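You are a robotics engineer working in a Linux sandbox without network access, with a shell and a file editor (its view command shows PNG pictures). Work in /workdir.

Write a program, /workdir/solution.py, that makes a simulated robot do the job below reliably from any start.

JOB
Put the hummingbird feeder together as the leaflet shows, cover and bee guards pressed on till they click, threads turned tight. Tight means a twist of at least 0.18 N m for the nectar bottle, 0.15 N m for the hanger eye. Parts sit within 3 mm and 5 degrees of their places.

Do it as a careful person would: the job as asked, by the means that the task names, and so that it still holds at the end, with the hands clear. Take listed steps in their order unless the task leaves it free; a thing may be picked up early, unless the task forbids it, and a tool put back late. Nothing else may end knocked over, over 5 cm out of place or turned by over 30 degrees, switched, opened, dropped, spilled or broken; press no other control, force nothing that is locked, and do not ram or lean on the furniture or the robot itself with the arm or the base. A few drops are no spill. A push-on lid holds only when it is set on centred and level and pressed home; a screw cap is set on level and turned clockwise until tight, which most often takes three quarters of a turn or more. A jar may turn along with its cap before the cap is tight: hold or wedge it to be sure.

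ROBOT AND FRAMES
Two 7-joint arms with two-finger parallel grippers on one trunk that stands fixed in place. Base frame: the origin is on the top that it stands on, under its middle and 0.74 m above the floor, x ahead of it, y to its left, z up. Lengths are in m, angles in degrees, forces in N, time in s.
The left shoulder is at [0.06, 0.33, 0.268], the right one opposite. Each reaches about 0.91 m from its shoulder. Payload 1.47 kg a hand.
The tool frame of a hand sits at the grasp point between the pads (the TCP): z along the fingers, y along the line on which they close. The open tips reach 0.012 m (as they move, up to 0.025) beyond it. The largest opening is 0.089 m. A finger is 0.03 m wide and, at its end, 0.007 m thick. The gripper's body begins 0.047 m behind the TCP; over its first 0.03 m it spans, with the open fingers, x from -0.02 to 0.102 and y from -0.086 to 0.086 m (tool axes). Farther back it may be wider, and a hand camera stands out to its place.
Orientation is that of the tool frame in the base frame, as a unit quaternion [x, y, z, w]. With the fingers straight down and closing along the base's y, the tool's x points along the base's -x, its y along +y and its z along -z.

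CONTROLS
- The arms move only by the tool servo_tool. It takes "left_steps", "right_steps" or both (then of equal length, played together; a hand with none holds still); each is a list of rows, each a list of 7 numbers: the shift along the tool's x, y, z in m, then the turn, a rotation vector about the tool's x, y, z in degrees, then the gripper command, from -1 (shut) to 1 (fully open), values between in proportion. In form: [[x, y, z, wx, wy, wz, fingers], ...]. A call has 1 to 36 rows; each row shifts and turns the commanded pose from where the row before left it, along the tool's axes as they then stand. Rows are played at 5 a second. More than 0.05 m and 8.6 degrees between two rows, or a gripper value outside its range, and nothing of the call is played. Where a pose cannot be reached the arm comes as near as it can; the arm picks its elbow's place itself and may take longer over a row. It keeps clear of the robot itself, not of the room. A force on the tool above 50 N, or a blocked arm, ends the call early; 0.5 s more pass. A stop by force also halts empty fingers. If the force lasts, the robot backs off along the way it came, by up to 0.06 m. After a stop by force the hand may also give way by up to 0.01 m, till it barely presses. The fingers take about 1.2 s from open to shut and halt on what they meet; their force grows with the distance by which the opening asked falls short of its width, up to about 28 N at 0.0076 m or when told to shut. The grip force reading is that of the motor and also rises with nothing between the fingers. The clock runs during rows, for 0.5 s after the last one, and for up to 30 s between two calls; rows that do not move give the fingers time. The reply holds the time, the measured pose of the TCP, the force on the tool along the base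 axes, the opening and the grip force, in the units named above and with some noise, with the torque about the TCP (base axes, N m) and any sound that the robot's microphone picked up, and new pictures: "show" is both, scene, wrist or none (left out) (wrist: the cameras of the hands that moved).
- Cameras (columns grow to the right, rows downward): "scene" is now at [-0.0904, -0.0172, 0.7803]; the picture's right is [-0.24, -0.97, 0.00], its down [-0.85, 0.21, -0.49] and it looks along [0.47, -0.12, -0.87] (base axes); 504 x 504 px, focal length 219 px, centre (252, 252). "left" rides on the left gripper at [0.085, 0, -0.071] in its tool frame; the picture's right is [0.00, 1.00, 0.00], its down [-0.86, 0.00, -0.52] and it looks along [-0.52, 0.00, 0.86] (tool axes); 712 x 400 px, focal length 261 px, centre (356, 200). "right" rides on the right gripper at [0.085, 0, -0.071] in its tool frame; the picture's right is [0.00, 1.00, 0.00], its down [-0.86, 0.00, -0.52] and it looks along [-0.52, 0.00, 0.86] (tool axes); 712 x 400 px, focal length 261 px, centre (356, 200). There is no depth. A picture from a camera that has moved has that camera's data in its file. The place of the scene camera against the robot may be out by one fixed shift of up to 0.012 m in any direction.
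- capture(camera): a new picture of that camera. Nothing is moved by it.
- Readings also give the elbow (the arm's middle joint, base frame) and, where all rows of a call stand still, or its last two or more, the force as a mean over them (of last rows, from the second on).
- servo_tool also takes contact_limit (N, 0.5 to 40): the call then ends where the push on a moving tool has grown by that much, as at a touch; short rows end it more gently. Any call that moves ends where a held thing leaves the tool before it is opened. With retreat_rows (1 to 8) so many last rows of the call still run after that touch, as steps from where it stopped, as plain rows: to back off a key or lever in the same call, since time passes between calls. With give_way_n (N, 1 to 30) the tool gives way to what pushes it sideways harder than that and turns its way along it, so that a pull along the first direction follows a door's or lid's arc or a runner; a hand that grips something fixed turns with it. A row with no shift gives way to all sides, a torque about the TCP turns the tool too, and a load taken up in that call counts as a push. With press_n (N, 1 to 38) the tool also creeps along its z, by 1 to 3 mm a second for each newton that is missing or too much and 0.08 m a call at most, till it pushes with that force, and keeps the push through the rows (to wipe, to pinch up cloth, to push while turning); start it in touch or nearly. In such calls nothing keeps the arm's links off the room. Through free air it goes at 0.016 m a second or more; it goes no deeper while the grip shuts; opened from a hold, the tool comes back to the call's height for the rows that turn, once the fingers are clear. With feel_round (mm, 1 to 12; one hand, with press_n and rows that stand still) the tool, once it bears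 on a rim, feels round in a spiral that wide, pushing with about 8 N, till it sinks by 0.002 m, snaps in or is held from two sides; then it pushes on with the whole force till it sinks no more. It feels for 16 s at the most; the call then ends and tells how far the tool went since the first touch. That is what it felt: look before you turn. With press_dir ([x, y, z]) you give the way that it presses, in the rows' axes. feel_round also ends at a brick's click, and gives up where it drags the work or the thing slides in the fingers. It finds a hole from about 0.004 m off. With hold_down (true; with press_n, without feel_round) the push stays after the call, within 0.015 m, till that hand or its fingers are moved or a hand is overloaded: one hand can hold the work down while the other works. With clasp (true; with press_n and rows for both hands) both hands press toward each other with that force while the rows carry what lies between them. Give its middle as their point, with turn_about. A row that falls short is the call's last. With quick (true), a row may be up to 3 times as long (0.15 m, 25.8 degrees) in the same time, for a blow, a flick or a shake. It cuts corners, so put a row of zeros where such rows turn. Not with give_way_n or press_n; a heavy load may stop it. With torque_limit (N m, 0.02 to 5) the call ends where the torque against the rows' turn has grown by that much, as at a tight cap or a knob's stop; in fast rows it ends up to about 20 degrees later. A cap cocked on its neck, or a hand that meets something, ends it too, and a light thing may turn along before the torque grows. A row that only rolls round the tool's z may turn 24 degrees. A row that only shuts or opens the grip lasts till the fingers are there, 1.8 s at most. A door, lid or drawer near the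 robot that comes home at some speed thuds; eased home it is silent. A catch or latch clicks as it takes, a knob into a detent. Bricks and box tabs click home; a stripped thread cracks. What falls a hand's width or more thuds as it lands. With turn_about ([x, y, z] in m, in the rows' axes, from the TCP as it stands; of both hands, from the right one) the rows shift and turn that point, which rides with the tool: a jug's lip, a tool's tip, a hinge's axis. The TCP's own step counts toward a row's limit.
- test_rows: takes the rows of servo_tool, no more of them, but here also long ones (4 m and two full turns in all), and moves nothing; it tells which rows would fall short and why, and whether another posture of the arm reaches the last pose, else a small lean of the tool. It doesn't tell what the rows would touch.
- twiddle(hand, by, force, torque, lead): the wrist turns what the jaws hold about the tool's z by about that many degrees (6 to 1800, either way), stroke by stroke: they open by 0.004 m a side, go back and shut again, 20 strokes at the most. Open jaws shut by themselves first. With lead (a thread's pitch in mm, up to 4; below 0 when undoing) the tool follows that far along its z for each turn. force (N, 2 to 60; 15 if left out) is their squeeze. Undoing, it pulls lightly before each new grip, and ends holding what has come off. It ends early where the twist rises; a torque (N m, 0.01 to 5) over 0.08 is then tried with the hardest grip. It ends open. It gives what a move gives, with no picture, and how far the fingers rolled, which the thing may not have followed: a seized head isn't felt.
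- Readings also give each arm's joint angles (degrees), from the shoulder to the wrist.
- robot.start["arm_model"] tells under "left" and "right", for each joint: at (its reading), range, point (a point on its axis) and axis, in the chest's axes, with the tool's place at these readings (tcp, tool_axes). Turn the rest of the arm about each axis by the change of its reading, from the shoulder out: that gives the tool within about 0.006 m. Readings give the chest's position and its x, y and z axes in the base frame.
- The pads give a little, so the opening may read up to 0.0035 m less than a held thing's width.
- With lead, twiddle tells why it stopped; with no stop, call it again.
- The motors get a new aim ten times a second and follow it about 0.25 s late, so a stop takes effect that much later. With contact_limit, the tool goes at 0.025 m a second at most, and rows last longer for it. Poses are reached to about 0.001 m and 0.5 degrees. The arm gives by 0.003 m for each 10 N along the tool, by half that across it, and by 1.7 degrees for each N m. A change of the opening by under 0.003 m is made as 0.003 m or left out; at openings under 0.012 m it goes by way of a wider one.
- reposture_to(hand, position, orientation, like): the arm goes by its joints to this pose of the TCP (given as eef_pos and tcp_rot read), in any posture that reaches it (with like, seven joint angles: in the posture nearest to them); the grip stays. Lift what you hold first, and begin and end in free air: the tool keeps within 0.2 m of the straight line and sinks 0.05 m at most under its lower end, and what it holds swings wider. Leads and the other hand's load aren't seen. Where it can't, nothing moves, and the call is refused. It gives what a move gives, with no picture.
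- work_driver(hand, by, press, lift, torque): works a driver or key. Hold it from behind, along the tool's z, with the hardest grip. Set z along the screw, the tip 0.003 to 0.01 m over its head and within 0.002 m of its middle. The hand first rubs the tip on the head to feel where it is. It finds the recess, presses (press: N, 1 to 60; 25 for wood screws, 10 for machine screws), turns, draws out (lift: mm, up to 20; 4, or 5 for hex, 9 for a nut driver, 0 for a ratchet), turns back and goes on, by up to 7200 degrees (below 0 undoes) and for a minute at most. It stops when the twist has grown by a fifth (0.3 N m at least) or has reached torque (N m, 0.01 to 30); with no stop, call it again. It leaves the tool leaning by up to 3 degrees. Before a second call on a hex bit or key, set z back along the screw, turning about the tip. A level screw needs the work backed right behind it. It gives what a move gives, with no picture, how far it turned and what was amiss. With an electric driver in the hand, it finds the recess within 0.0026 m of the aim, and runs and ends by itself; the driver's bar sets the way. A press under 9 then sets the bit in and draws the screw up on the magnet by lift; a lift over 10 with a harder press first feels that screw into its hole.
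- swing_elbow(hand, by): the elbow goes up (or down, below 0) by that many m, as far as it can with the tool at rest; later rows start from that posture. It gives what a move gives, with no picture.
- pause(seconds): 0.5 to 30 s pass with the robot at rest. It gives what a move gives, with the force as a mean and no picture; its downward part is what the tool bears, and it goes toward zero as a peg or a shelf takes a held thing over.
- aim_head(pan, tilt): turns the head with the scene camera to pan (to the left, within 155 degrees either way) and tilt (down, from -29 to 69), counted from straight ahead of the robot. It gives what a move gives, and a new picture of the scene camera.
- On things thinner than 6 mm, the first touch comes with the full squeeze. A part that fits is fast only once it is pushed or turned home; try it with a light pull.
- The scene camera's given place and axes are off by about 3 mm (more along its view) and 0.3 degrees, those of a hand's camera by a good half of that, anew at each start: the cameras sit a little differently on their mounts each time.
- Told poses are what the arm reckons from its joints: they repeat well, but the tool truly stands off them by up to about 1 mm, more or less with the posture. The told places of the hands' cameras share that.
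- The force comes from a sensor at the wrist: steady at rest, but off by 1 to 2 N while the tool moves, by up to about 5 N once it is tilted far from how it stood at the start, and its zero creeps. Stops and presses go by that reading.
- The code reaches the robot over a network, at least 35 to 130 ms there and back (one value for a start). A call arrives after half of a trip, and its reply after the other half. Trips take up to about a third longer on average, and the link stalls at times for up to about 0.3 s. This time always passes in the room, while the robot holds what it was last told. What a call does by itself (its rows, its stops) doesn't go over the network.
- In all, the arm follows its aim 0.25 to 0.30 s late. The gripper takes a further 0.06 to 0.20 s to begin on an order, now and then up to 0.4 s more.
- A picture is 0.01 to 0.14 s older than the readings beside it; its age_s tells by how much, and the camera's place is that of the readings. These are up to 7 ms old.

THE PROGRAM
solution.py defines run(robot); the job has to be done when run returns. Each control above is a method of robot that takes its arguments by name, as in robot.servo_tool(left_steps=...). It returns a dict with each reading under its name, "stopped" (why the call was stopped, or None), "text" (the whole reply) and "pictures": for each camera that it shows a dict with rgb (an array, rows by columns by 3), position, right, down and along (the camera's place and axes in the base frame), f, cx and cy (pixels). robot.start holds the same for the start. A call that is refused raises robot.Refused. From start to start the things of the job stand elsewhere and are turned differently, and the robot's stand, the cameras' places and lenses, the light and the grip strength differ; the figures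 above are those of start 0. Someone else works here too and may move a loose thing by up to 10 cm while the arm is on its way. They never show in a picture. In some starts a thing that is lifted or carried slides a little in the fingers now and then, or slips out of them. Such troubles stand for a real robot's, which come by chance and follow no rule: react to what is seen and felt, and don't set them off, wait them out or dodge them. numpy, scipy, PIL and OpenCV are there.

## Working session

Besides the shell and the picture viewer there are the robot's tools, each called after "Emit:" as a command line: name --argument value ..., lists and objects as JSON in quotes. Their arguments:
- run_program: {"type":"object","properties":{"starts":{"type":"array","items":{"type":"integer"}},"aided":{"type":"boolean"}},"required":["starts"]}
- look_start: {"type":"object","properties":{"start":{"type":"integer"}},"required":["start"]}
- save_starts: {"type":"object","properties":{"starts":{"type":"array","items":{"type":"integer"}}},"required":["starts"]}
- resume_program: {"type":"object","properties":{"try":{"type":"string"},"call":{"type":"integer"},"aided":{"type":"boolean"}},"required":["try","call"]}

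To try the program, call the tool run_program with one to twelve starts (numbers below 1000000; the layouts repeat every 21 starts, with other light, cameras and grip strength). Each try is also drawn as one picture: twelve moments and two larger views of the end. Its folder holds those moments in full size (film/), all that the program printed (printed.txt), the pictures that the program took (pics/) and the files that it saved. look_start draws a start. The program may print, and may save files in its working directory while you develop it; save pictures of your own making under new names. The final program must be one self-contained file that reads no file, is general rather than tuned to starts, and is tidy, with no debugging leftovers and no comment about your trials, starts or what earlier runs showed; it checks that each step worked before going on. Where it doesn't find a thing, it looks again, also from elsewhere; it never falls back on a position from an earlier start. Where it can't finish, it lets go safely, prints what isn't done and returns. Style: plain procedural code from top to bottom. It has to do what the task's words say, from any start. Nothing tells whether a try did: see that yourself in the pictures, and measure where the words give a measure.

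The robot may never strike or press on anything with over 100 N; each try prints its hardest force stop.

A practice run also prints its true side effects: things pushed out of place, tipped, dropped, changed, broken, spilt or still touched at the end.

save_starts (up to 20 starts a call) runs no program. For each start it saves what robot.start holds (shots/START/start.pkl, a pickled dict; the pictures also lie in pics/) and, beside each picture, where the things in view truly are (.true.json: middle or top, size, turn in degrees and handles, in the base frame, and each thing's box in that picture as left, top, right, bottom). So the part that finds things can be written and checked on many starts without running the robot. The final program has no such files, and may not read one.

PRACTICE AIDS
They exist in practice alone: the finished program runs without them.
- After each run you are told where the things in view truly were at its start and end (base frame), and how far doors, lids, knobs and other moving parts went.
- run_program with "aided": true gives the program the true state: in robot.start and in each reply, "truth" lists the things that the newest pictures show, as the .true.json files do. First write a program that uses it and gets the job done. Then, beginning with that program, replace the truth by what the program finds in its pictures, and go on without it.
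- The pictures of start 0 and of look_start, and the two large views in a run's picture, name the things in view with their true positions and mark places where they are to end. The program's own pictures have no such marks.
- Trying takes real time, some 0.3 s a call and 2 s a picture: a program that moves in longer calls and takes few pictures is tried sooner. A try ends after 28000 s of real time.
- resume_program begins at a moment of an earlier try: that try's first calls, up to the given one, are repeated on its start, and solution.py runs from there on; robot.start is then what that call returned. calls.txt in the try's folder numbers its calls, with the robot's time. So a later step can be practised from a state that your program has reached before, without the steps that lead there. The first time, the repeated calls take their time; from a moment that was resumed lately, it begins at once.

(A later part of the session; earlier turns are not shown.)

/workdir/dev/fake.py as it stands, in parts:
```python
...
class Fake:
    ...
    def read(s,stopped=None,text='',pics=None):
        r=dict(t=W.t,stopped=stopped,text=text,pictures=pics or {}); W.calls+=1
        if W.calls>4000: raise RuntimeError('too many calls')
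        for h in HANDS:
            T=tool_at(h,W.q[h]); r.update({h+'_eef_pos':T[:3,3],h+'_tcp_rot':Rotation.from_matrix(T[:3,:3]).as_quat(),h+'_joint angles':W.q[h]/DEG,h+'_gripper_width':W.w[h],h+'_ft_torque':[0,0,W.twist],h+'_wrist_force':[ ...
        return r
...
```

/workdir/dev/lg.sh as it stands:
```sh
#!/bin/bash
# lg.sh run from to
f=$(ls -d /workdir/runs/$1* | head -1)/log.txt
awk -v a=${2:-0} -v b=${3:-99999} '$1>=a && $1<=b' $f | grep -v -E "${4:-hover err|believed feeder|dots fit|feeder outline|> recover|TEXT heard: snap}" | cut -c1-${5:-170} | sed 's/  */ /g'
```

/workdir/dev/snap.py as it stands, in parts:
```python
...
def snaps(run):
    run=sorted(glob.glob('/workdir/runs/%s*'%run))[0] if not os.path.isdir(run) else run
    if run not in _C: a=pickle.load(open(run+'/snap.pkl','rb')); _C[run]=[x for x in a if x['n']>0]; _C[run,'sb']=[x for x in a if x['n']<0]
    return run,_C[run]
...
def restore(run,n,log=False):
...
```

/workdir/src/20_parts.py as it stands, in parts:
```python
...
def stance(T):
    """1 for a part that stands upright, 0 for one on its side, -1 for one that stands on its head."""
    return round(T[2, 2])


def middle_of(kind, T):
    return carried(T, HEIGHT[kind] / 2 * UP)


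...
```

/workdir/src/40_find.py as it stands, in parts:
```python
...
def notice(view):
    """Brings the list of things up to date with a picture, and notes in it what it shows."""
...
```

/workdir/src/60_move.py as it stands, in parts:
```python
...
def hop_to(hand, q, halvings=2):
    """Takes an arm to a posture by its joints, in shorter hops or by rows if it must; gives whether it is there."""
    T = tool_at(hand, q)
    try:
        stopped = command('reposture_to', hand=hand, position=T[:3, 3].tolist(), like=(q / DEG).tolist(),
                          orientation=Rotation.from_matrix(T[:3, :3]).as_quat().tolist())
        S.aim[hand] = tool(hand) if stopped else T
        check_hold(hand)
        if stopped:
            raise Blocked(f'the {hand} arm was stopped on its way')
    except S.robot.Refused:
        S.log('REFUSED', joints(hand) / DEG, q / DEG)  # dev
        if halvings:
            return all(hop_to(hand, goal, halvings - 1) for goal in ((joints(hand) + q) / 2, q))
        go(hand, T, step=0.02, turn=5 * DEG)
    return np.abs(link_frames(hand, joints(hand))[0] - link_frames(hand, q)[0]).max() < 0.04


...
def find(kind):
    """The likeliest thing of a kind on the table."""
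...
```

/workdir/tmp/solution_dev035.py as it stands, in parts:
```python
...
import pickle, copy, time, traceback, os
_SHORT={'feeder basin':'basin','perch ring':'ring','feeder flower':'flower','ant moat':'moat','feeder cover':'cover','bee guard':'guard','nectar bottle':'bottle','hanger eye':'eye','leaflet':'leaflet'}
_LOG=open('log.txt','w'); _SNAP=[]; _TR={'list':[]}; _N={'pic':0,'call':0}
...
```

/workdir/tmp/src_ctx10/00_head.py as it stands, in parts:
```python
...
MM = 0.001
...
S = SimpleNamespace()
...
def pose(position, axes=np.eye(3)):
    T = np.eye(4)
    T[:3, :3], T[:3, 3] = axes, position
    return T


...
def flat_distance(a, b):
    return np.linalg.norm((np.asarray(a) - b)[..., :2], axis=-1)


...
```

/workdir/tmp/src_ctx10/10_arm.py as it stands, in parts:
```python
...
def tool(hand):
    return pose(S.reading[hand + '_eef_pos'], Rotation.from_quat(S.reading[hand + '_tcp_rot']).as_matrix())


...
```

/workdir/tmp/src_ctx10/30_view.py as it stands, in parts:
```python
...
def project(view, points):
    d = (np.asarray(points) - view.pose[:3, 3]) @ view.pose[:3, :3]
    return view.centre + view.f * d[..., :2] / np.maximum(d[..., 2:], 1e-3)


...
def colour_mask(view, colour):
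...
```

```bash
cd /workdir; cat src/40_find.py; dev/lg.sh 047_start197 200 420 'hover err|believed|dots fit|feeder outline|> recover|TEXT heard: snap|follow|home at|click|shows|slide' | head -50
```

```text
# ---------------------------------------------------------------- noticing the parts on the table

EXACT = 9999
OVERHANG = {'green': 0.02, 'yellow': 0.015, 'white': 0.03}


def loose_count(kind):
    """How many parts of this kind should be lying about."""
    used = sum(k == kind for k, _ in S.mounted) + (S.held is not None and S.held.kind == kind)
    return (5 if kind in ('flower', 'guard') else 1) - used


def solids_of(kind, colour=None):
    """A part's solids, all of them or those of one colour; the basin's include what has been put on it."""
    pieces = [(kind, np.eye(4))] + (S.mounted if kind == 'basin' else [])
    return [carried(T, s) for k, T in pieces if colour in (None, COLOUR[k])
            for s in SOLIDS[k] + ROUND_STUD * (k == 'bottle' and colour is None)]


def coloured_area(view, kind, T, shape=None, corner=(0, 0)):
    area = silhouette(view, solids_of(kind, COLOUR[kind]), T, shape, corner)
    return area & ~silhouette(view, RING_HOLE, T, shape, corner) if kind == 'ring' else area


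def grown(mask, pixels):
    return cv2.dilate(mask.astype(np.uint8), np.ones((2 * int(pixels) + 1,) * 2)) > 0


def cut_out(mask, corner, shape):
    """A window of a mask that may reach over its border."""
    shift = np.array([[1., 0, -corner[0]], [0, 1, -corner[1]]])
    return cv2.warpAffine(mask.astype(np.uint8), shift, shape[::-1], flags=cv2.INTER_NEAREST) > 0


def mean_pixel(mask):
    return np.argwhere(mask).mean(axis=0)[::-1]


def slide_onto(view, kind, T, blob, seen, corner, rounds):
    """Slides a part over the table onto a blob; gives their overlap, the share of the part in sight, and its pose."""
    height, aim = middle_of(kind, T)[2], mean_pixel(blob) + corner
    for left in range(rounds, -1, -1):
        area = coloured_area(view, kind, T, blob.shape, corner)
        shown = area & seen
        if not blob.sum() / 4 < shown.sum() < 8 * blob.sum():
            return 0, 0, T
        if left:
            T = shifted(T, on_level(view, aim, height) - on_level(view, mean_pixel(shown) + corner, height))
    return (shown & blob).sum() / (shown | blob).sum(), shown.sum() / area.sum(), T


def has_socket(view, T):
    """Whether a red disc is dark or grey in the middle, as the cover is and the basin is not."""
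    middle = sample(view.rgb[..., 0], project(view, carried(T, level_grid(0.028 * UP, 0.011, 0.002))))
    round_it = sample(view.rgb[..., 0], project(view, carried(T, circle(0.045, 0.015)[None])))
    return np.percentile(middle, 20) < 0.7 * np.median(round_it)


def has_hole(view, T):
    """Whether a white patch stands out from the table and is dark in the middle, as a flower is."""
    def blue(points):
        return sample(view.rgb[..., 2], project(view, carried(T, points)))

    pixel = np.linalg.norm(T[:3, 3] - view.pose[:3, 3]) / view.f
    petals, round_it = (np.median(blue(circle(r, z)[None])) for r, z in ((0.01, 0.008), (0.018 + 1.5 * pixel, 0.004)))
    return blue(level_grid(0.008 * UP, 0.003, 0.001)).min() < 0.75 * petals and petals > 1.12 * round_it


def centred_on_ring(view, T):
    """The feeder's pose near T at which its ring lies best on the green in a picture, and the share of it that does."""
    offsets, green = level_grid(np.zeros(3), 0.075, 0.003).reshape(-1, 1, 3), colour_mask(view, 'green')
    on, off = (sample(green, project(view, T[:3, 3] + offsets + circle(r, 0.013, 48)), 0) for r in (0.0875, 0.1))
    shares = (on * (1 - off)).mean(axis=1)
    return shifted(T, offsets[shares.argmax(), 0]), shares.max()


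def explain(view, kinds, blob, seen, corner):
    """The part that looks most like a blob, or None."""
    fits, pixel = [], mean_pixel(blob) + corner
    for kind in kinds:
        T = upright(on_level(view, pixel, HEIGHT[kind] / 2) * [1, 1, 0])
        fit = slide_onto(view, kind, T, blob, seen, corner, 4)
        if kind in ('basin', 'cover') and 'cover' in kinds and has_socket(view, fit[2]) != (kind == 'cover'):
            continue
        if kind == 'basin' and S.mounted:
            T, share = centred_on_ring(view, fit[2])
            fit = fit[0], fit[1] * (share > 0.35), T
        if kind != 'flower' or has_hole(view, fit[2]):
            fits.append((fit, kind))
        if kind in ('bottle', 'eye'):
            middle, direction = on_level(view, pixel, LYING_HEIGHT[kind]), 0
            for turns in (np.arange(0, 360, 30), np.array([-10, 0, 10, 170, 180, 190]), np.arange(-6, 7, 3)):
                tries = [slide_onto(view, kind, lying(kind, middle, direction + turn * DEG), blob, seen, corner, 2)
                         for turn in turns]
                fit = max(tries, key=lambda tried: tried[0])
                middle, direction = middle_of(kind, fit[2]), yaw_of(fit[2][:3, 2])
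            fits.append((fit, kind))
    if fits:
        (overlap, share, T), kind = max(fits, key=lambda fit: fit[0][0])
        distance = np.linalg.norm(T[:3, 3] - view.pose[:3, 3])
        steep = view.pose[2, 3] > (0.42 if kind == 'flower' else 0.25) * distance
        alike = overlap > 0.3 and share > 0.35 if kind == 'ring' else overlap > 0.45 and share > 0.5
        if alike and steep and inside_table(middle_of(kind, T)) > -0.015:
            sharpness = view.f / distance
            return SimpleNamespace(kind=kind, pose=T, trust=overlap ** 2 * share ** 3 * sharpness, misses=0)


def flower_on_edge(view, pixel, area):
    """A white speck near where a flower has fallen is taken for that flower on its edge."""
    spot = on_level(view, pixel, 0.02)
    distance = np.linalg.norm(spot - view.pose[:3, 3])
    sized = 60 < area * (distance / view.f / MM) ** 2 < 600
    if sized and flat_distance(spot, S.falls['flower']) < 0.15 and in_plain_sight(view, spot):
        return SimpleNamespace(kind='flower', pose=lying('flower', spot, 0), trust=1 / distance, misses=0)


def parts_in(view, kinds, mask, seen):
    """The parts of these kinds that the blobs of a mask can be taken for."""
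    kinds = [kind for kind in kinds if loose_count(kind) > 0]
    size = 2 * int(0.7 + (0.016 if 'ring' in kinds else 0.003) * view.f / (view.pose[2, 3] + 0.1)) + 1
    joined = cv2.morphologyEx(mask.astype(np.uint8), cv2.MORPH_CLOSE, np.ones((size, size)))
    count, labels, boxes, middles = cv2.connectedComponentsWithStats(joined)
    found = []
    for label in range(1, count * bool(kinds)):
        x, y, width, height, area = boxes[label]
        distance = np.linalg.norm(on_level(view, middles[label], 0) - view.pose[:3, 3])
        if area < max(3, (0.5 * min(RADIUS[kind] for kind in kinds) * view.f / distance) ** 2):
            continue
        margin = max(width, height) + 3
        corner, shape = np.array([x, y]) - margin, (height + 2 * margin, width + 2 * margin)
        blob, in_sight = cut_out(labels == label, corner, shape), cut_out(seen, corner, shape)
        if 'ring' not in kinds:
            blob = ndimage.binary_fill_holes(blob)
        if (blob & in_sight).any():
            found.append(explain(view, kinds, blob & in_sight, in_sight, corner))
            if not found[-1] and 'flower' in kinds and 'flower' in S.falls:
                found.append(flower_on_edge(view, middles[label], area))
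    return [thing for thing in found if thing]


def in_plain_sight(view, points):
    """Which points of the table a camera looks down on steeply enough, and from near enough."""
    to = points - view.pose[:3, 3]
    distance = np.linalg.norm(to, axis=-1)
    inside = (np.abs(project(view, points) / view.centre - 1) < 0.93).all(axis=-1)
    return inside & (-to[..., 2] > 0.55 * distance) & (distance < view.f / 215)


def notice(view):
    """Brings the list of things up to date with a picture, and notes in it what it shows."""
    seen, view.sightings = ~view.hidden, []
    if S.held is not None:
        seen &= ~grown(silhouette(view, solids_of(S.held.kind), tool(S.held.hand) @ S.held.pose), view.f / 40)
    view.clear = seen.copy()
    view.cells = in_plain_sight(view, S.cells) & (sample(seen, project(view, S.cells)[None], 0)[0] > 0.9)
    S.seen |= view.cells
    for kinds in (('basin', 'cover', 'bottle'), ('ring',), ('moat',), ('guard', 'eye'), ('flower',)):
        colour = COLOUR[kinds[0]]
        mask = colour_mask(view, colour) & seen
        mask &= grown(view.tabletop, 0.2 * view.f) if colour == 'red' else view.inside > -OVERHANG[colour]
        for thing in [thing for thing in S.things if thing.kind in kinds]:
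            area = coloured_area(view, thing.kind, thing.pose)
            whole = np.abs(project(view, thing.pose[:3, 3]) / view.centre - 1).max() < 0.9 and seen[area].all()
            if whole and area.sum() > 25 and not (mask & area).sum() > 0.04 * area.sum():
                forget(thing)
        for new in parts_in(view, kinds, mask, seen):
            view.sightings.append(new)
            enter(new)
        for thing in S.things:
            if thing.kind in kinds and thing.kind != 'ring':
                seen &= ~grown(silhouette(view, solids_of(thing.kind), thing.pose), 1 + view.f / 150)
    drop_surplus()


def known(kind):
    """The things of a kind, the likeliest first."""
    things = [thing for thing in S.things if thing.kind == kind]
    return sorted(things, key=lambda thing: -thing.trust / (1 + 9 * thing.misses))


def drop_surplus():
    """Forgets poor sightings of a kind of part when all of that kind have been seen much better."""
    for kind in COLOUR:
        count, things = loose_count(kind), known(kind)
        for thing in things[count:]:
            if thing.trust < min([1200 if count else np.inf] + [other.trust for other in things[:count]]) / 4:
                forget(thing)


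def forget(thing):
    S.things = [other for other in S.things if other is not thing]


def enter(new):
    """Adds a sighting to the list, unless the thing has been seen better and has not moved since."""
    def apart(old):
        return flat_distance(middle_of(old.kind, old.pose), middle_of(new.kind, new.pose))

    def overlaps(old):
        small, large = sorted([RADIUS[old.kind], RADIUS[new.kind]])
        return COLOUR[old.kind] == COLOUR[new.kind] and apart(old) < max(0.025, large + min(small, 0.03))

    same = [old for old in S.things if overlaps(old)]
    if all(new.trust > old.trust or (new.kind == old.kind and apart(old) > 0.01 + 3 / new.trust) for old in same):
        new.misses = max([old.misses for old in same], default=0)
        S.things = [old for old in S.things if not overlaps(old)] + [new]


 205.5 c140 p26 > mount flower ========= 
 205.5 c140 p26 > pick_up flower [0.74,0.3] left lean 0 cost 0.155 [3.1,45.6,-0.1,73.2,0.1,61.2,21.]
 213.6 c147 p27 examine flower (([737.6,300.5] 0.815 0.895) ([737.6,300.5] 0.813 0.895))
 219.3 c150 p27 gripped flower w 27.6 tcp [737.6,300.9,26.5] F 27.7
 221.5 c152 p27 > put_on flower left
 223.9 c153 p27 INJECT flower [650.4,145.6,134.6] [-9.3,-9.2,1.6]
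 223.9 c154 p27 WIDTH servo_tool 27.6 0
 228.8 c156 p27 SETBACK the flower slipped
 231.9 c159 p27 NEW flower [639.,150.,4.] tilt 180
 231.9 c159 p28 > mount flower ========= 
 231.9 c159 p28 > shift flower 4
 231.9 c159 p28 > pick_up flower [0.81,0.21] left lean 15 cost 0.631 [6.8,47.4,1.4,74.2,2.4,43.6,-12.]
 236.0 c163 p29 examine flower (([814.3,214.3] 0.861 0.88) ([814.2,214.3] 0.861 0.88))
 242.0 c166 p29 gripped flower w 27.6 tcp [817.5,214.4,29.3] F 28.0
 244.2 c168 p29 > set_down (left right) (1)
 245.7 c169 p29 INJECT flower [805.1,196.5,107.5] [-11.2,-13.3,4.7]
 245.7 c170 p29 WIDTH servo_tool 27.6 0
 245.7 c170 p29 TEXT heard: thud
 249.9 c172 p29 SETBACK the flower slipped
 252.9 c175 p29 NEW flower [791.,188.,14.] tilt 90
 252.9 c175 p30 > mount flower ========= 
 252.9 c175 p30 > pick_up flower [0.64,0.15] left lean 0 cost 0.156 [19.1,35.9,0.3,89.7,-0.2,54.4,109.5]
 257.6 c179 p31 examine flower (([638.8,151.] 0.749 0.911) ([638.8,151.1] 0.749 0.911))
 263.7 c182 p31 gripped flower w 27.6 tcp [638.8,150.8,26.6] F 27.9
 265.9 c184 p31 > put_on flower left
 287.2 c199 p32 NEW flower [416.,112.,42.] tilt 180
 287.2 c199 p33 > mount flower ========= 
 287.2 c199 p33 > pick_up flower [0.34,0.36] left lean 0 cost 0.495 [-1.3,-23.9,-0.5,165.2,-0.3,38.7,88.5]
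 291.7 c203 p34 examine flower (([339.3,357.2] 0.757 0.918) ([339.3,357.2] 0.758 0.918))
 297.5 c206 p34 gripped flower w 27.6 tcp [339.2,357.4,26.7] F 28.3
 299.7 c208 p34 > put_on flower left
 319.8 c222 p36 > mount flower ========= 
 319.8 c222 p36 > shift flower 4
 319.8 c222 p36 > look_closer flower [0.79,0.19]
 324.0 c226 p37 examine flower (([788.8,188.1] 0 0.884) ([786.8,186.6] 0 0.874))
 324.0 c226 p37 SETBACK the flower is not where it was
 325.9 c229 p38 > mount flower ========= 
 325.9 c229 p38 > shift flower 4
 325.9 c229 p38 > look_closer flower [0.79,0.19]
 328.6 c233 p39 examine flower (([786.9,186.7] 0 0.873) ([786.8,186.7] 0 0.873))
 328.6 c233 p39 SETBACK the flower is not where it was
 330.4 c236 p40 > mount flower ========= 
 330.4 c236 p40 > shift flower 4
 330.4 c236 p40 > look_closer flower [0.79,0.19]
 333.9 c240 p41 examine flower (([786.9,186.7] 0 0.772) ([786.6,186.6] 0 0.775))
 333.9 c240 p41 SETBACK the flower is not where it was
 335.8 c243 p42 > mount flower ========= 
 335.8 c243 p42 > shift bottle None
 335.8 c243 p42 > pick_up bottle [0.24,0.01] left lean 45 cost 0.858 [38.,16.8,1.1,119.9,29.,80.7,-151.5]
 350.9 c249 p43 examine bottle (([242.7,16.7] 0.895 0.997) ([242.7,16.7] 0.89 0.997))
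```

```bash
cd /workdir; dev/lg.sh 047_start192 150 900 'hover err|believed|dots fit|feeder outline|> recover|TEXT heard: snap|follow|home at|click|shows|slide|WIDTH|mount flower|put_on' 130 | head -90
```

```text
 155.6 c104 p24 gripped ring w 7.2 tcp [371.1,-98.9,27.1] F 27.7
 187.1 c123 p27 > mount cover ========= 
 187.1 c123 p27 > pick_up cover [0.47,-0.27] right lean 0 cost 0.0327 [2.9,-6.3,5.,134.9,0.7,51.3,-82.5]
 194.3 c128 p28 examine cover (([467.,-266.7] 1 0.972) ([467.,-266.7] 1 0.972))
 200.6 c131 p28 gripped cover w 48.9 tcp [465.9,-266.5,48.3] F 26.7
 229.7 c150 p30 > pick_up flower [0.13,-0.05] right lean 0 cost 0.868 [74.4,-19.5,-1.8,161.7,-1.,37.7,-124.5]
 237.7 c155 p31 examine flower (([128.3,-52.] 0.749 0.89) ([128.3,-52.] 0.749 0.891))
 237.7 c155 p31 SETBACK the flower needs another grip
 239.5 c158 p32 > pick_up flower [0.13,-0.05] right lean 0 cost 0.882 [74.6,-18.,-1.4,160.6,-0.7,37.5,-142.5]
 242.4 c162 p33 examine flower (([128.5,-51.8] 0.745 0.898) ([128.5,-51.9] 0.75 0.898))
 248.0 c165 p33 gripped flower w 27.6 tcp [128.3,-52.3,26.3] F 28.5
 250.2 c168 p33 TEXT heard: thud
 252.7 c169 p33 STOP servo_tool stopped in row 1 (right hand): the held thing left the tool; the commanded pose is now the measure
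 253.1 c169 p33 SETBACK the flower slipped
 256.0 c172 p33 NEW flower [498.,-169.,14.] tilt 90
 256.0 c172 p34 > pick_up flower [0.31,-0.34] right lean 0 cost 0.836 [-7.6,-28.4,0.2,168.4,0.2,40.,-133.5]
 260.8 c176 p35 examine flower (([306.5,-346.4] 0.778 0.863) ([306.5,-346.4] 0.776 0.864))
 266.4 c179 p35 gripped flower w 27.6 tcp [306.9,-346.9,26.9] F 28.3
 290.8 c196 p37 > shift flower 1.75
 290.8 c196 p37 > pick_up flower [0.18,-0.24] left lean -18 cost 0.672 [72.,38.,1.1,84.9,15.1,68.3,48.]
 309.2 c205 p38 examine flower (([174.2,-237.8] 0.842 0.812) ([174.2,-237.9] 0.842 0.81))
 315.0 c208 p38 gripped flower w 27.6 tcp [171.9,-237.6,30.2] F 27.7
 317.2 c210 p38 > set_down (right) (1)
 318.4 c211 p38 INJECT flower [226.5,-268.3,106.5] [17.1,-5.7,0.5]
 322.4 c214 p38 SETBACK the flower slipped
 325.5 c217 p38 NEW flower [282.,-259.,4.] tilt 0
 325.5 c217 p39 > pick_up flower [0.28,-0.26] right lean 0 cost 1.45 [47.5,-42.9,-42.8,170.3,-36.9,50.4,-87.]
 335.0 c224 p40 examine flower (([282.6,-258.8] 0.916 0.857) ([282.6,-258.8] 0.916 0.858))
 340.6 c227 p40 gripped flower w 27.6 tcp [282.8,-258.7,26.8] F 28.4
 347.4 c232 p40 INJECT flower [462.6,-660.8,138.1] [4.39,3.19,-0.75]
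 351.6 c235 p40 SETBACK the flower slipped
 354.6 c238 p40 NEW flower [459.,-662.,14.] tilt 90
 354.6 c238 p41 > shift flower 5
 354.6 c238 p41 > pick_up flower [0.05,-0.21] right lean -33 cost 1.66 [92.8,-22.,-1.2,162.5,0.6,72.5,1.5]
 364.1 c243 p42 examine flower (([54.9,-206.3] 0.826 0.791) ([-17.7,-201.6] 0.843 0.757))
 364.1 c243 p42 SETBACK the flower needs another grip
 366.2 c246 p43 > shift bottle None
 366.2 c246 p43 > pick_up bottle [0.63,-0.64] right lean 30 cost 0.845 [-47.3,29.2,15.6,101.6,28.6,34.3,-73.5]
 377.1 c252 p44 examine bottle (([626.6,-644.8] 0.815 0.984) ([626.6,-644.8] 0.815 0.984))
 383.9 c255 p44 gripped bottle w 51.9 tcp [725.,-610.6,39.1] F 26.9
 386.2 c257 p44 > set_down (left right) (0)
 400.9 c266 p45 > shift flower 1.92
 400.9 c266 p45 > pick_up flower [-0.02,-0.2] right lean -33 cost 1.36 [143.8,-20.7,-0.6,161.8,-13.3,70.3,-15.]
 416.2 c274 p45 NEW bottle [450.,-341.,26.] tilt 90
 416.2 c274 p46 examine flower (([-17.6,-201.4] 0.592 0.941) ([54.5,-206.2] 0.68 0.923))
 416.2 c274 p46 SETBACK the flower needs another grip
 418.2 c277 p47 > shift bottle None
 418.2 c277 p47 > pick_up bottle [0.48,-0.41] right lean 45 cost 0.856 [31.2,-7.,2.7,152.1,-57.5,56.3,136.5]
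 428.6 c283 p48 examine bottle (([488.5,-404.6] 0.91 0.984) ([488.5,-404.6] 0.91 0.984))
 435.0 c286 p48 gripped bottle w 51.3 tcp [430.7,-305.2,39.1] F 27.2
 437.1 c288 p48 > set_down (left right) (1)
 456.0 c300 p49 > shift flower 7
 456.0 c300 p49 > pick_up flower [0.05,-0.21] right lean -33 cost 1.76 [89.7,-21.4,1.9,162.1,1.1,72.3,0.]
 467.6 c306 p49 NEW bottle [473.,-377.,76.] tilt 0
 467.6 c306 p50 examine flower (([55.1,-205.8] 0.815 0.796) ([-17.2,-201.] 0.862 0.778))
 467.6 c306 p50 SETBACK the flower needs another grip
 470.5 c310 p51 > shift flower 2.2
 470.5 c310 p51 > pick_up flower [-0.02,-0.2] right lean 30 cost 1.6 [142.9,10.7,29.4,145.3,155.9,-54.9,-10.5]
 489.9 c323 p52 examine flower (([-17.4,-201.8] 0.656 0.908) ([-17.4,-201.8] 0.657 0.907))
 495.0 c326 p52 gripped flower w 27.6 tcp [-17.9,-202.4,30.2] F 27.5
 497.1 c328 p52 > set_down (right) (1)
 521.4 c345 p53 > pick_up flower [0.42,-0.25] right lean 0 cost 0.138 [9.5,-6.2,-0.6,149.2,-0.1,37.,-69.]
 530.6 c351 p53 NEW flower [425.,-251.,4.] tilt 0
 530.6 c351 p54 examine flower (([425.2,-250.] 0.841 0.83) ([425.2,-250.] 0.841 0.829))
 536.1 c354 p54 gripped flower w 27.6 tcp [425.4,-250.3,26.4] F 27.7
 563.7 c373 p56 > shift flower 4
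 563.7 c373 p56 > pick_up flower [0.06,-0.21] left lean -18 cost 1.4 [87.2,15.6,1.1,125.6,24.4,26.4,121.5]
 586.9 c385 p57 examine flower (([55.6,-206.2] 0.839 0.768) ([55.6,-206.2] 0.842 0.768))
 592.5 c388 p57 gripped flower w 27.6 tcp [54.3,-208.2,30.] F 27.3
 594.6 c390 p57 > set_down (right) (1)
 610.6 c399 p58 > pick_up flower [0.37,-0.15] right lean 0 cost 0.144 [29.8,-10.6,-1.8,153.8,-0.6,36.9,-25.5]
 623.8 c409 p58 NEW flower [375.,-151.,4.] tilt 0
 623.8 c409 p59 examine flower (([374.7,-149.8] 0.832 0.837) ([374.8,-149.7] 0.834 0.835))
 629.4 c412 p59 gripped flower w 27.6 tcp [374.6,-149.7,26.2] F 27.9
 637.1 c418 p59 NEW bottle [420.,-459.,26.] tilt 90
 654.3 c429 p61 > pick_up flower [0.5,-0.16] right lean 0 cost 0.261 [17.2,12.6,0.7,125.7,-0.2,41.7,-108.]
 659.3 c433 p61 NEW guard [360.,-486.,7.] tilt 0
 659.3 c433 p62 examine flower (([503.,-163.9] 0.263 0.287))
 659.3 c433 p62 SETBACK the flower is not where it was
 661.2 c436 p63 > search flower
 733.4 c509 p94 > pick_up basin [0.5,-0.61] right lean 0 cost 0.0203 [-37.1,15.9,2.9,111.5,-1.,52.6,-99.]
 745.4 c517 p95 gripped basin w 48.9 tcp [503.2,-605.5,72.2] F 26.4
 776.1 c535 p95 > set_down (left right) (1)
 792.1 c544 p96 > search flower
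 792.1 c545 p96 NEW basin [300.,-175.,17.] tilt 0
 806.8 c552 p101 > pick_up flower [0.5,-0.17] left lean 0 cost 0.132 [48.,42.8,-1.3,78.,1.,59.2,-43.5]
 813.0 c557 p102 examine flower (([501.,-168.1] 0 0.787))
 813.0 c557 p102 SETBACK the flower is not where it was
 815.1 c560 p103 > shift flower 5
 827.7 c565 p103 SETBACK the right arm did not get through
```

```bash
cd /workdir/dev; cat > /tmp/a.py <<'E'
exec(open('snap.py').read())
import re
tiles=[]
for run,ns in (('047_start192',range(34,187)),('047_start197',range(30,68))):
    r,s=snaps(run); got=0; last=-9
    for n in ns:
        x=s[n-1]
        tr=[t for t in (x['truth'] or []) if t['name']=='feeder flower' and 60<t['tilt']<120]
        if not tr or x['cam']=='scene': continue
        v=restore(run,n)
        for t in tr:
            d=np.linalg.norm(np.array(t['centre'])-v.pose[:3,3]); c=project(v,np.array(t['centre']))
            if d<0.5 and 20<c[0]<690 and 20<c[1]<380 and got<16:
                notice(v); got+=1
                h=int(0.04*v.f/d); im=cv2.getRectSubPix(v.raw,(2*h,2*h),tuple(map(float,c)))
                m=cv2.getRectSubPix(colour_mask(v,'white').astype(np.uint8)*255,(2*h,2*h),tuple(map(float,c)))
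                im=cv2.resize(im,(150,150),interpolation=cv2.INTER_CUBIC); m=cv2.resize(m,(150,150))
                cs,_=cv2.findContours((m>128).astype(np.uint8),cv2.RETR_LIST,cv2.CHAIN_APPROX_NONE); cv2.drawContours(im,cs,-1,(255,0,0),1)
                si=[('U' if stance(q.pose) else 'L')+'%d'%q.trust for q in v.sightings if q.kind=='flower' and flat_distance(q.pose[:3,3],np.array(t['centre']))<0.05]
                cv2.putText(im,'%s p%d %.2f'%(run[-3:],n,d),(2,12),0,0.42,(0,255,0)); cv2.putText(im,' '.join(si),(2,144),0,0.5,(0,255,0))
                tiles.append(im)
while len(tiles)%8: tiles.append(tiles[0]*0)
cv2.imwrite('/workdir/tmp/a.png',np.vstack([np.hstack(tiles[i:i+8]) for i in range(0,len(tiles),8)])[...,::-1])
E
python /tmp/a.py; cd ..; dev/lg.sh 047_start192 820 1400 'hover err|believed|dots fit|feeder outline|> recover|TEXT heard: snap|follow|home at|click|shows|slide|WIDTH|mount flower|put_on|touch|pressed' 130 | head -70
```

```text
 827.7 c565 p103 SETBACK the right arm did not get through
 831.8 c569 p103 NEW flower [476.,-663.,14.] tilt 90
 831.8 c569 p104 > shift bottle None
 831.8 c569 p104 > pick_up bottle [0.45,-0.39] right lean 45 cost 0.835 [-48.2,21.4,-2.2,114.3,33.6,81.3,-132.]
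 839.0 c574 p105 examine bottle (([449.1,-389.1] 0.791 0.988) ([449.1,-389.1] 0.771 0.988))
 845.8 c577 p105 gripped bottle w 51.3 tcp [417.5,-473.3,37.9] F 27.2
 847.9 c579 p105 > set_down (left right) (1)
 867.4 c592 p106 > shift flower 6
 888.2 c603 p106 NEW flower [470.,-673.,4.] tilt 180
 888.2 c603 p106 NEW bottle [469.,-255.,76.] tilt 0
 888.2 c603 p107 > pick_up flower [0.47,-0.67] right lean 0 cost 0.455 [-39.8,18.3,0.6,117.5,-0.3,44.2,15.]
 892.2 c607 p108 examine flower (([470.5,-673.] 0.831 0.858) ([472.6,-682.7] 0 0.91))
 897.8 c610 p108 gripped flower w 27.6 tcp [470.6,-673.3,26.] F 28.0
 922.6 c628 p109 NEW flower [255.,-165.,42.] tilt 180
 922.6 c628 p110 > search flower
 940.1 c637 p115 > pick_up flower [0.5,-0.17] left lean 0 cost 0.131 [47.8,42.6,-1.1,78.4,0.9,59.,-43.5]
 945.1 c642 p116 examine flower (([501.,-166.6] 0 0.79))
 945.1 c642 p116 SETBACK the flower is not where it was
 947.5 c645 p117 > search flower
 949.3 c646 p118 > pick_up flower [0.5,-0.17] left lean 0 cost 0.127 [47.6,43.,0.4,77.7,-0.3,59.3,-42.]
 952.6 c650 p119 examine flower (([490.2,-174.3] 0.0734 0.989))
 952.6 c650 p119 SETBACK the flower is not where it was
 954.9 c653 p120 > search flower
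 968.2 c660 p125 > pick_up flower [0.5,-0.17] left lean 0 cost 0.462 [48.4,41.4,-0.3,80.5,0.2,58.1,-6.]
 972.0 c664 p126 examine flower (([506.6,-169.8] 0.174 0.784))
 972.0 c664 p126 SETBACK the flower is not where it was
 974.4 c667 p127 > search flower
 988.0 c674 p132 > pick_up flower [0.5,-0.17] left lean 0 cost 0.516 [49.7,51.6,-0.2,62.7,0.2,65.7,139.5]
 995.9 c680 p133 examine flower (([503.3,-164.2] 0.383 0.34))
1001.9 c683 p133 gripped flower w 8.1 tcp [502.9,-164.2,26.1] F 27.7
1003.2 c684 p133 SETBACK the grip on the flower is 8 mm wide
1007.6 c689 p134 > pick_up flower [0.5,-0.16] left lean 0 cost 0.341 [46.9,41.4,0.9,80.5,-0.7,58.1,-15.]
1015.0 c694 p135 examine flower (([503.3,-164.2] 0 0.809))
1015.0 c694 p135 SETBACK the flower is not where it was
1018.5 c698 p136 > search flower
1036.1 c710 p143 > pick_up flower [0.51,-0.17] right lean 0 cost 0.459 [22.8,15.3,-1.4,121.9,0.5,42.8,147.]
1044.3 c717 p144 examine flower (([511.5,-170.2] 0.0917 0.911))
1044.3 c717 p144 SETBACK the flower is not where it was
1046.6 c720 p145 > shift bottle None
1046.6 c720 p145 > pick_up bottle [0.44,-0.25] right lean 45 cost 0.972 [-12.4,59.7,12.5,49.2,7.3,113.2,-154.5]
1060.6 c727 p146 examine bottle (([429.1,-249.5] 0.106 0.374) ([463.,-250.7] 0.323 1))
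1060.6 c727 p146 SETBACK the bottle lies otherwise than it seemed
1062.7 c730 p147 > search flower
1086.3 c746 p154 > pick_up flower [0.51,-0.17] left lean 0 cost 0.508 [46.5,51.7,-0.,62.7,0.,65.7,-115.5]
1093.8 c753 p155 examine flower (([506.9,-172.4] 0 0.976))
1093.8 c753 p155 SETBACK the flower is not where it was
1096.9 c757 p156 > search flower
1111.5 c765 p161 > pick_up flower [0.51,-0.17] left lean 0 cost 0.53 [46.9,51.8,-0.4,62.5,0.3,65.8,-115.5]
1114.8 c769 p162 examine flower (([505.8,-174.] 0 0.976))
1114.8 c769 p162 SETBACK the flower is not where it was
1118.1 c773 p163 > search flower
1132.0 c781 p168 > pick_up flower [0.51,-0.17] left lean 0 cost 1.01 [50.2,54.4,-0.8,57.7,0.7,67.8,139.5]
1142.2 c787 p169 examine flower (([509.,-166.9] 0.0938 0.643))
1142.2 c787 p169 SETBACK the flower is not where it was
1147.4 c793 p170 > search flower
1155.1 c796 p173 > shift flower 1.46
1155.1 c796 p173 > pick_up flower [0.51,-0.18] right lean -18 cost 1.32 [25.3,10.3,-0.5,129.8,-28.1,39.8,-79.5]
1171.6 c805 p174 examine flower (([500.4,-177.2] 0.353 0.938) ([500.4,-177.1] 0.354 0.941))
1177.4 c808 p174 gripped flower w 8.1 tcp [502.2,-178.5,30.1] F 28.2
1178.8 c809 p174 SETBACK the grip on the flower is 8 mm wide
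1185.1 c816 p175 > shift flower 1.6
1185.1 c816 p175 > pick_up flower [0.5,-0.18] left lean 0 cost 1.48 [47.7,43.7,0.4,76.6,-0.3,59.8,-31.5]
1201.8 c823 p176 examine flower (([506.4,-173.7] 0.137 0.828))
1201.8 c823 p176 SETBACK the flower is not where it was
1205.0 c827 p177 > search flower
1214.2 c830 p180 > pick_up flower [0.5,-0.18] left lean 0 cost 1.17 [48.3,52.1,-1.9,62.,1.6,66.,-115.5]
1220.3 c835 p181 examine flower (([501.3,-179.5] 0 0.96) ([495.8,-171.5] 0 0.872))
1220.3 c835 p181 SETBACK the flower is not where it was
1223.4 c839 p182 > pick_up flower [0.5,-0.17] left lean 0 cost 1.37 [51.,48.3,-0.,68.6,0.,63.1,105.]
1233.0 c845 p183 examine flower (([501.3,-169.4] 0.25 0.418))
```

View /workdir/tmp/a.png

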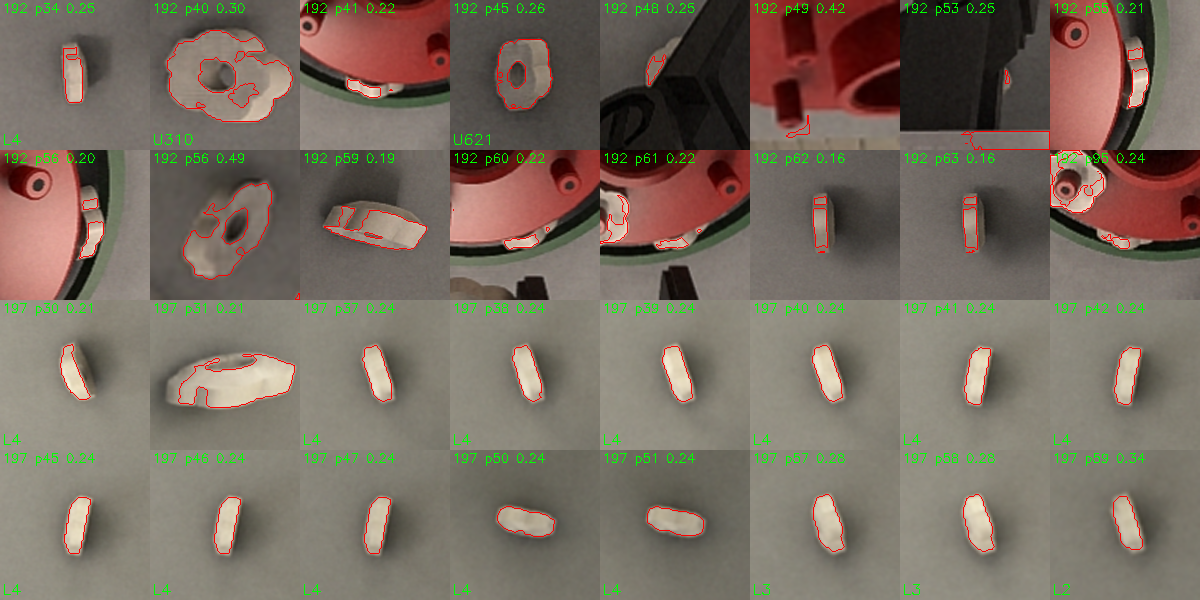

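```bash
cd /workdir/dev; dev=1; ./lg.sh 047_start192 620 642 'xxxx' 150; cat > /tmp/a.py <<'E'
exec(open('snap.py').read())
for n in (50,53,54,56,57,58,59):
    v=restore('047_start192',n)
    print(n,round(S.reading['t']),[(t.kind,np.round(middle_of(t.kind,t.pose)/MM),stance(t.pose),round(t.trust)) for t in S.things if t.kind=='bottle'],[(t['centre'],t['tilt']) for t in v.truth if 'bottle' in t['name']])
C=pickle.load(open('/workdir/runs/047_start192/calls.pkl','rb'))
for c in C:
    if 455<c[2]['t']<640 and c[0]=='reposture_to' : print(round(c[2]['t']),c[1]['hand'],np.round(np.array(c[2][c[1]['hand']+'_eef_pos'])*1000), c[2]['text'][c[2]['text'].find('heard'):][:30] if 'heard' in c[2]['text'] else '')
    elif 455<c[2]['t']<640 and 'heard' in c[2]['text']: print(round(c[2]['t']),c[0],c[2]['text'][c[2]['text'].find('heard'):][:30])
E
python /tmp/a.py
```

```text
 623.8 c409 p58 NEW flower [375.,-151.,4.] tilt 0
 623.8 c409 p59 examine flower (([374.7,-149.8] 0.832 0.837) ([374.8,-149.7] 0.834 0.835))
 629.4 c412 p59 gripped flower w 27.6 tcp [374.6,-149.7,26.2] F 27.9
 631.6 c414 p59 > put_on flower right
 631.6 c414 p59 > follow right 2 [-36.5,12.2,0.4,118.1,-0.5,49.7,-64.5]
 637.1 c418 p59 NEW bottle [420.,-459.,26.] tilt 90
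 637.1 c418 p60 true-believed load (tool axes) [-0.64,0.3,0.2] tilt 0
 637.1 c418 p60 feeder outline [503.7,-605.4] 0.978
 637.1 c418 p60 dots fit [0.02,-0.05,0.36] [0.1,0.08,0.07,0.03,0.09]
 637.1 c418 p60 true-believed feeder [-0.73,-0.5] cover [-0.73,-0.5] -0.286
 641.5 c421 p60 hover err [0.12,0.22]
50 468 [('bottle', array([ 475., -375.,   68.]), 1, 2000)] [([0.473, -0.377, 0.076], 0)]
53 510 [('bottle', array([ 475., -375.,   68.]), 1, 2000)] [([0.473, -0.377, 0.076], 0)]
54 531 [('bottle', array([ 475., -375.,   68.]), 1, 2000)] [([0.473, -0.377, 0.076], 0)]
56 564 [('bottle', array([ 467., -325.,   26.]), 0, 209)] [([0.473, -0.377, 0.076], 0)]
57 587 [('bottle', array([ 467., -325.,   26.]), 0, 209)] [([0.473, -0.377, 0.076], 0)]
58 600 [('bottle', array([ 467., -325.,   26.]), 0, 209)] [([0.473, -0.377, 0.076], 0)]
59 624 [('bottle', array([ 467., -325.,   26.]), 0, 209)] [([0.473, -0.377, 0.076], 0)]
464 left [419. 240. 470.] 
465 right [ 282. -136.  174.] 
467 right [  54. -182.   96.] 
469 right [ 114. -118.  131.] 
478 right [  86. -156.  132.] 
480 right [  79. -180.  135.] 
481 right [ -44. -162.  117.] 
482 right [-151. -136.  123.] 
483 right [-225.  -99.  138.] 
484 right [-256.  -62.  144.] 
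486 right [-244.  -44.  132.] 
487 right [-199.  -61.  107.] 
488 right [-136. -124.   86.] 
489 right [ -74. -225.   95.] 
499 right [  72. -106.  138.] 
500 right [185. -73. 175.] 
501 right [193.   8. 176.] 
502 right [204.  68. 175.] 
504 right [222. 102. 170.] 
505 right [250. 101. 153.] 
506 right [288.  65. 130.] 
507 right [336.  -9. 110.] 
508 right [ 385. -116.  102.] 
510 right [ 425. -249.  116.] 
526 right [ 424. -249.  129.] 
528 right [ 433. -258.  119.] 
530 right [ 420. -273.   91.] 
541 right [ 416. -302.  168.] 
542 right [ 392. -351.  218.] 
544 right [ 447. -451.  200.] 
545 right [ 470. -574.  134.] 
573 right [ 478. -280.  195.] 
576 right [314. -96. 260.] 
577 right [111. -78. 317.] 
578 right [  -6. -185.  362.] 
580 right [-154. -150.  360.] 
582 left [427.  65. 383.] 
583 left [346. -90. 289.] 
585 left [ 209. -186.  190.] 
586 left [  58. -204.   95.] 
597 left [ 145. -200.   95.] 
599 left [ 373. -149.  115.] 
614 left [455. -33. 265.] 
615 left [483. 106. 360.] 
618 right [ -40. -212.  340.] 
619 right [  38. -118.  272.] 
621 right [152. -82. 205.] 
622 right [ 270. -104.  144.] 
623 right [ 360. -170.   91.] 
635 right [ 447. -600.  116.] 
636 right [ 465. -626.  134.] 
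```

```bash
cd /workdir; dev/lg.sh 047_start191 770 1230 'hover err|believed|dots fit|feeder outline|> recover|TEXT heard: snap|home at|click|shows|slide|WIDTH|mount |put_on|touch|pressed' 200 | head -75
```

```text
 790.8 c537 p66 NEW guard [245.,-111.,7.] tilt 180
 790.8 c537 p67 examine guard (([248.1,-105.6] 0 0.974) ([244.2,-111.1] 0.938 0.998))
 790.8 c537 p67 SETBACK the guard lies otherwise than it seemed
 793.5 c540 p68 > shift guard 5
 793.5 c540 p68 > pick_up guard [0.24,-0.11] left lean 62 cost 0.872 [89.9,30.5,0.1,167.1,32.2,-76.7,10.5]
 799.4 c541 p68 > follow left 1 [89.9,30.5,0.1,167.1,32.2,-76.7,10.5]
 801.2 c544 p69 examine guard (([244.,-111.] 0.957 1) ([244.,-111.] 0.957 1))
 807.9 c547 p69 gripped guard w 15.1 tcp [236.,-101.,29.2] F 27.8
 810.8 c549 p69 > set_down (left right) (0)
 810.8 c549 p69 > follow right 1 [42.,0.7,0.,94.5,0.,84.8,-131.3]
 813.4 c550 p69 > follow left 2 [84.9,18.,-4.8,115.,-30.2,58.2,-57.]
 833.6 c563 p70 > shift guard 6
 833.6 c563 p70 > pick_up guard [0.24,-0.13] left lean 62 cost 1.26 [32.3,39.4,4.9,98.1,47.8,85.6,-142.5]
 839.3 c564 p70 > follow right 1 [42.,8.4,0.,66.,0.,105.6,-131.]
 840.7 c565 p70 > follow left 2 [32.3,39.4,4.9,98.1,47.8,85.6,-142.5]
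 846.8 c570 p70 NEW guard [252.,-128.,8.] tilt 90
 846.8 c570 p71 examine guard (([244.6,-130.6] 1 0.99) ([244.6,-130.6] 1 0.99))
 854.1 c573 p71 gripped guard w 15.7 tcp [261.4,-123.9,27.9] F 27.9
 856.4 c575 p71 > set_down (left right) (1)
 856.4 c575 p71 > follow left 2 [78.5,28.7,-9.3,100.3,-27.2,59.6,-64.5]
 873.3 c586 p72 > pick_up guard [0.35,-0.15] left lean 0 cost 0.0926 [57.6,22.6,-0.5,110.5,0.2,46.9,-39.]
 876.0 c587 p72 > follow left 1 [57.6,22.6,-0.5,110.5,0.2,46.9,-39.]
 878.1 c590 p73 examine guard (([348.5,-148.5] 0.9 0.97) ([348.5,-148.5] 0.9 0.97))
 883.8 c593 p73 gripped guard w 15.7 tcp [347.7,-149.,28.4] F 27.4
 886.0 c595 p73 > follow left 2 [41.2,-11.7,1.2,146.1,0.4,45.7,-24.]
 908.8 c611 p75 > pick_up guard [-0.,0.22] right lean 0 cost 2.08 [96.5,20.5,-0.4,113.7,0.2,45.8,-12.]
 912.5 c612 p75 > follow left 3 [140.,-20.4,0.,132.,0.,68.4,-23.5]
 920.8 c615 p75 > follow right 2 [96.5,20.5,-0.4,113.7,0.2,45.8,-12.]
 926.8 c620 p76 examine guard (([-3.8,220.1] 1 0.991) ([-3.8,220.1] 1 0.991))
 933.0 c623 p76 gripped guard w 15.7 tcp [-4.4,219.9,30.1] F 27.5
 935.2 c625 p76 > follow right 3 [13.2,18.6,40.3,114.6,-15.,51.9,-154.5]
 960.2 c643 p78 > search bottle
 961.6 c644 p79 > shift bottle 4
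 961.6 c644 p79 > pick_up bottle [0.19,0.38] left lean 57 cost 3.98 [-34.5,10.8,-0.7,137.3,9.7,91.1,-148.5]
 972.2 c645 p79 > follow right 1 [14.,0.7,0.,94.5,0.,84.8,-137.5]
 975.0 c647 p79 > follow left 3 [-34.5,10.8,-0.7,137.3,9.7,91.1,-148.5]
 985.3 c653 p80 examine bottle (([202.,367.6] 0.82 0.993) ([202.,367.6] 0.829 0.993))
 987.4 c656 p81 examine bottle (([202.1,367.8] 0.794 0.997) ([202.1,367.8] 0.783 0.997))
 987.4 c657 p81 TEXT left hand out of reach, approached as far as the arm can: row 3 (row 3: the arm would meet the robot's body; short by 0.016 m and 0.0 degrees)
 988.9 c657 p81 SETBACK the left arm did not get through
 991.6 c661 p82 > shift bottle 4
 991.6 c661 p82 > pick_up bottle [0.2,0.37] left lean 45 cost 3.59 [-3.3,-13.2,-37.3,152.9,7.8,80.1,-162.]
1000.8 c662 p82 > follow left 1 [-3.3,-13.2,-37.3,152.9,7.8,80.1,-162.]
1004.0 c666 p83 examine bottle (([202.5,368.1] 0.754 0.992) ([202.5,368.1] 0.739 0.992))
1004.0 c667 p83 TEXT left hand out of reach, approached as far as the arm can: row 3 (row 3: the arm would meet the robot's body; short by 0.03 m and 0.0 degrees)
1005.8 c667 p83 SETBACK the left arm did not get through
1007.6 c670 p84 > shift bottle 4
1007.6 c670 p84 > pick_up bottle [0.2,0.37] left lean 45 cost 3.33 [-59.1,0.7,33.4,143.7,9.4,84.1,-142.5]
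1014.0 c671 p84 > follow left 1 [-59.1,0.7,33.4,143.7,9.4,84.1,-142.5]
1017.7 c675 p85 examine bottle (([202.,367.8] 0.881 0.996) ([202.,367.8] 0.871 0.997))
1017.7 c676 p85 TEXT left hand out of reach, approached as far as the arm can: row 3 (row 3: the arm would meet the robot's body; short by 0.013 m and 0.0 degrees)
1019.3 c676 p85 SETBACK the left arm did not get through
1022.0 c680 p86 > shift bottle 4
1022.0 c680 p86 > pick_up bottle [0.2,0.37] left lean 57 cost 3.72 [-123.3,33.,79.4,142.6,-7.5,86.1,-145.5]
1028.2 c681 p86 > follow left 2 [-123.3,33.,79.4,142.6,-7.5,86.1,-145.5]
1032.5 c685 p87 examine bottle (([202.2,368.3] 0.799 0.991) ([202.2,368.3] 0.799 0.991))
1032.5 c686 p87 TEXT left hand out of reach, approached as far as the arm can: row 3 (row 3: the arm would meet the robot's body; short by 0.032 m and 0.0 degrees)
1034.4 c686 p87 SETBACK the left arm did not get through
1036.1 c689 p88 > shift bottle 4
1036.1 c689 p88 > pick_up bottle [0.2,0.37] left lean 30 cost 3.92 [-4.3,-17.,-10.4,152.5,4.7,80.,-130.5]
1041.8 c690 p88 > follow left 2 [-4.3,-17.,-10.4,152.5,4.7,80.,-130.5]
1048.1 c695 p89 examine bottle (([201.9,367.6] 0.807 0.998) ([201.9,367.6] 0.797 0.998))
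1048.1 c696 p89 TEXT left hand out of reach, approached as far as the arm can: row 3 (row 3: the arm would meet the robot's body; short by 0.026 m and 0.0 degrees)
1049.8 c696 p89 SETBACK the left arm did not get through
1052.8 c700 p90 > shift bottle 4
1052.8 c700 p90 > look_closer bottle [0.2,0.37]
1052.8 c700 p90 > clear_round bottle
1052.8 c700 p90 > shift eye None
1052.8 c700 p90 > look_closer eye [0.22,0.38]
1060.1 c701 p90 > follow left 1 [-18.1,-63.3,0.2,156.9,0.2,86.5,-18.]
1064.6 c705 p91 examine eye (([219.,383.6] 0.8 0.775) ([208.5,385.5] 0.778 0.93))
1064.6 c705 p91 > shift bottle 4
1064.6 c705 p91 > look_closer bottle [0.2,0.37]
1064.6 c705 p91 > clear_round bottle
1064.6 c705 p91 > shift eye None
```

```bash
cd /workdir; for r in 022 023 027 034 035 043 044 047; do for d in runs/${r}_*; do awk -v d=$(basename $d) '/INJECT/{t=$1} /SETBACK.*(slipped|slid)/{ if ($1-t>8 || t=="") printf "%s:%s-%s ", d, $6, $7}' $d/log.txt; done; echo; done; grep -h Setback runs/036*/printed.txt | sort | uniq -c; dev/lg.sh 047_start194 90 330 'hover err|believed|dots fit|feeder outline|> recover|TEXT heard: snap|home at|click|shows|slide|WIDTH|mount |put_on|touch|pressed|follow' 200 | head -30
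```

```text
022_start100:ring-slipped 022_start101:eye-slipped 022_start99:guard-slipped 
023_start112:eye-slipped 023_start113:flower-slipped 023_start113:flower-slipped 023_start117:moat-slid 023_start117:eye-slipped 023_start119:flower-slid 

034_start136:flower-slipped 034_start136:flower-slipped 
035_start133:eye-slipped 035_start133:eye-slid 035_start148:bottle-slipped 
043_start166:flower-slipped 043_start168:eye-slid 043_start170:cover-slipped 043_start170:guard-slipped 043_start170:guard-slipped 043_start171:bottle-slid 043_start171:bottle-slid 043_start175:cover-slipped 
044_start181:cover-slipped 044_start181:moat-slipped 044_start188:guard-slid 
047_start192:flower-slipped 047_start196:flower-slipped 047_start198:ring-slipped 047_start198:flower-slipped 
      1 Setback: the eye lies otherwise than it seemed.
      3 Setback: the eye slipped.
      3 Setback: the feeder cannot be made out.
      3 Setback: the fingers came down on something at the eye.
      1 Setback: the grip on the eye is 29 mm wide.
      2 Setback: the grip on the flower is 0 mm wide.
      1 Setback: the grip on the guard is 0 mm wide.
      1 Setback: the guard is nowhere to be seen.
      8 Setback: the right arm did not get through.
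      1 Setback: the ring needs another grip.
 94.1 c63 p18 examine cover (([300.8,27.6] 1 0.972) ([300.8,27.6] 1 0.972))
 100.4 c66 p18 gripped cover w 48.3 tcp [300.9,26.8,48.5] F 26.7
 104.1 c69 p18 INJECT cover [418.8,-94.5,155.] [4.37,-8.03,1.69]
 108.5 c72 p18 SETBACK the cover slipped
 111.4 c75 p18 NEW cover [407.,-65.,45.] tilt 26
 111.4 c75 p18 NEW bottle [362.,-129.,26.] tilt 90
 111.4 c75 p19 > search cover
 192.8 c149 p50 > search cover
 263.9 c222 p81 SETBACK the cover is nowhere to be seen
 265.8 c225 p82 > search cover
 301.8 c254 p95 > pick_up cover [0.39,-0.09] left lean 0 cost 0.025 [54.2,15.1,-2.8,108.7,0.9,56.3,-3.]
 306.4 c259 p96 examine cover (([394.5,-79.1] 0.0187 0.913))
 306.4 c259 p96 SETBACK the cover is not where it was
 308.7 c262 p97 > search cover
```

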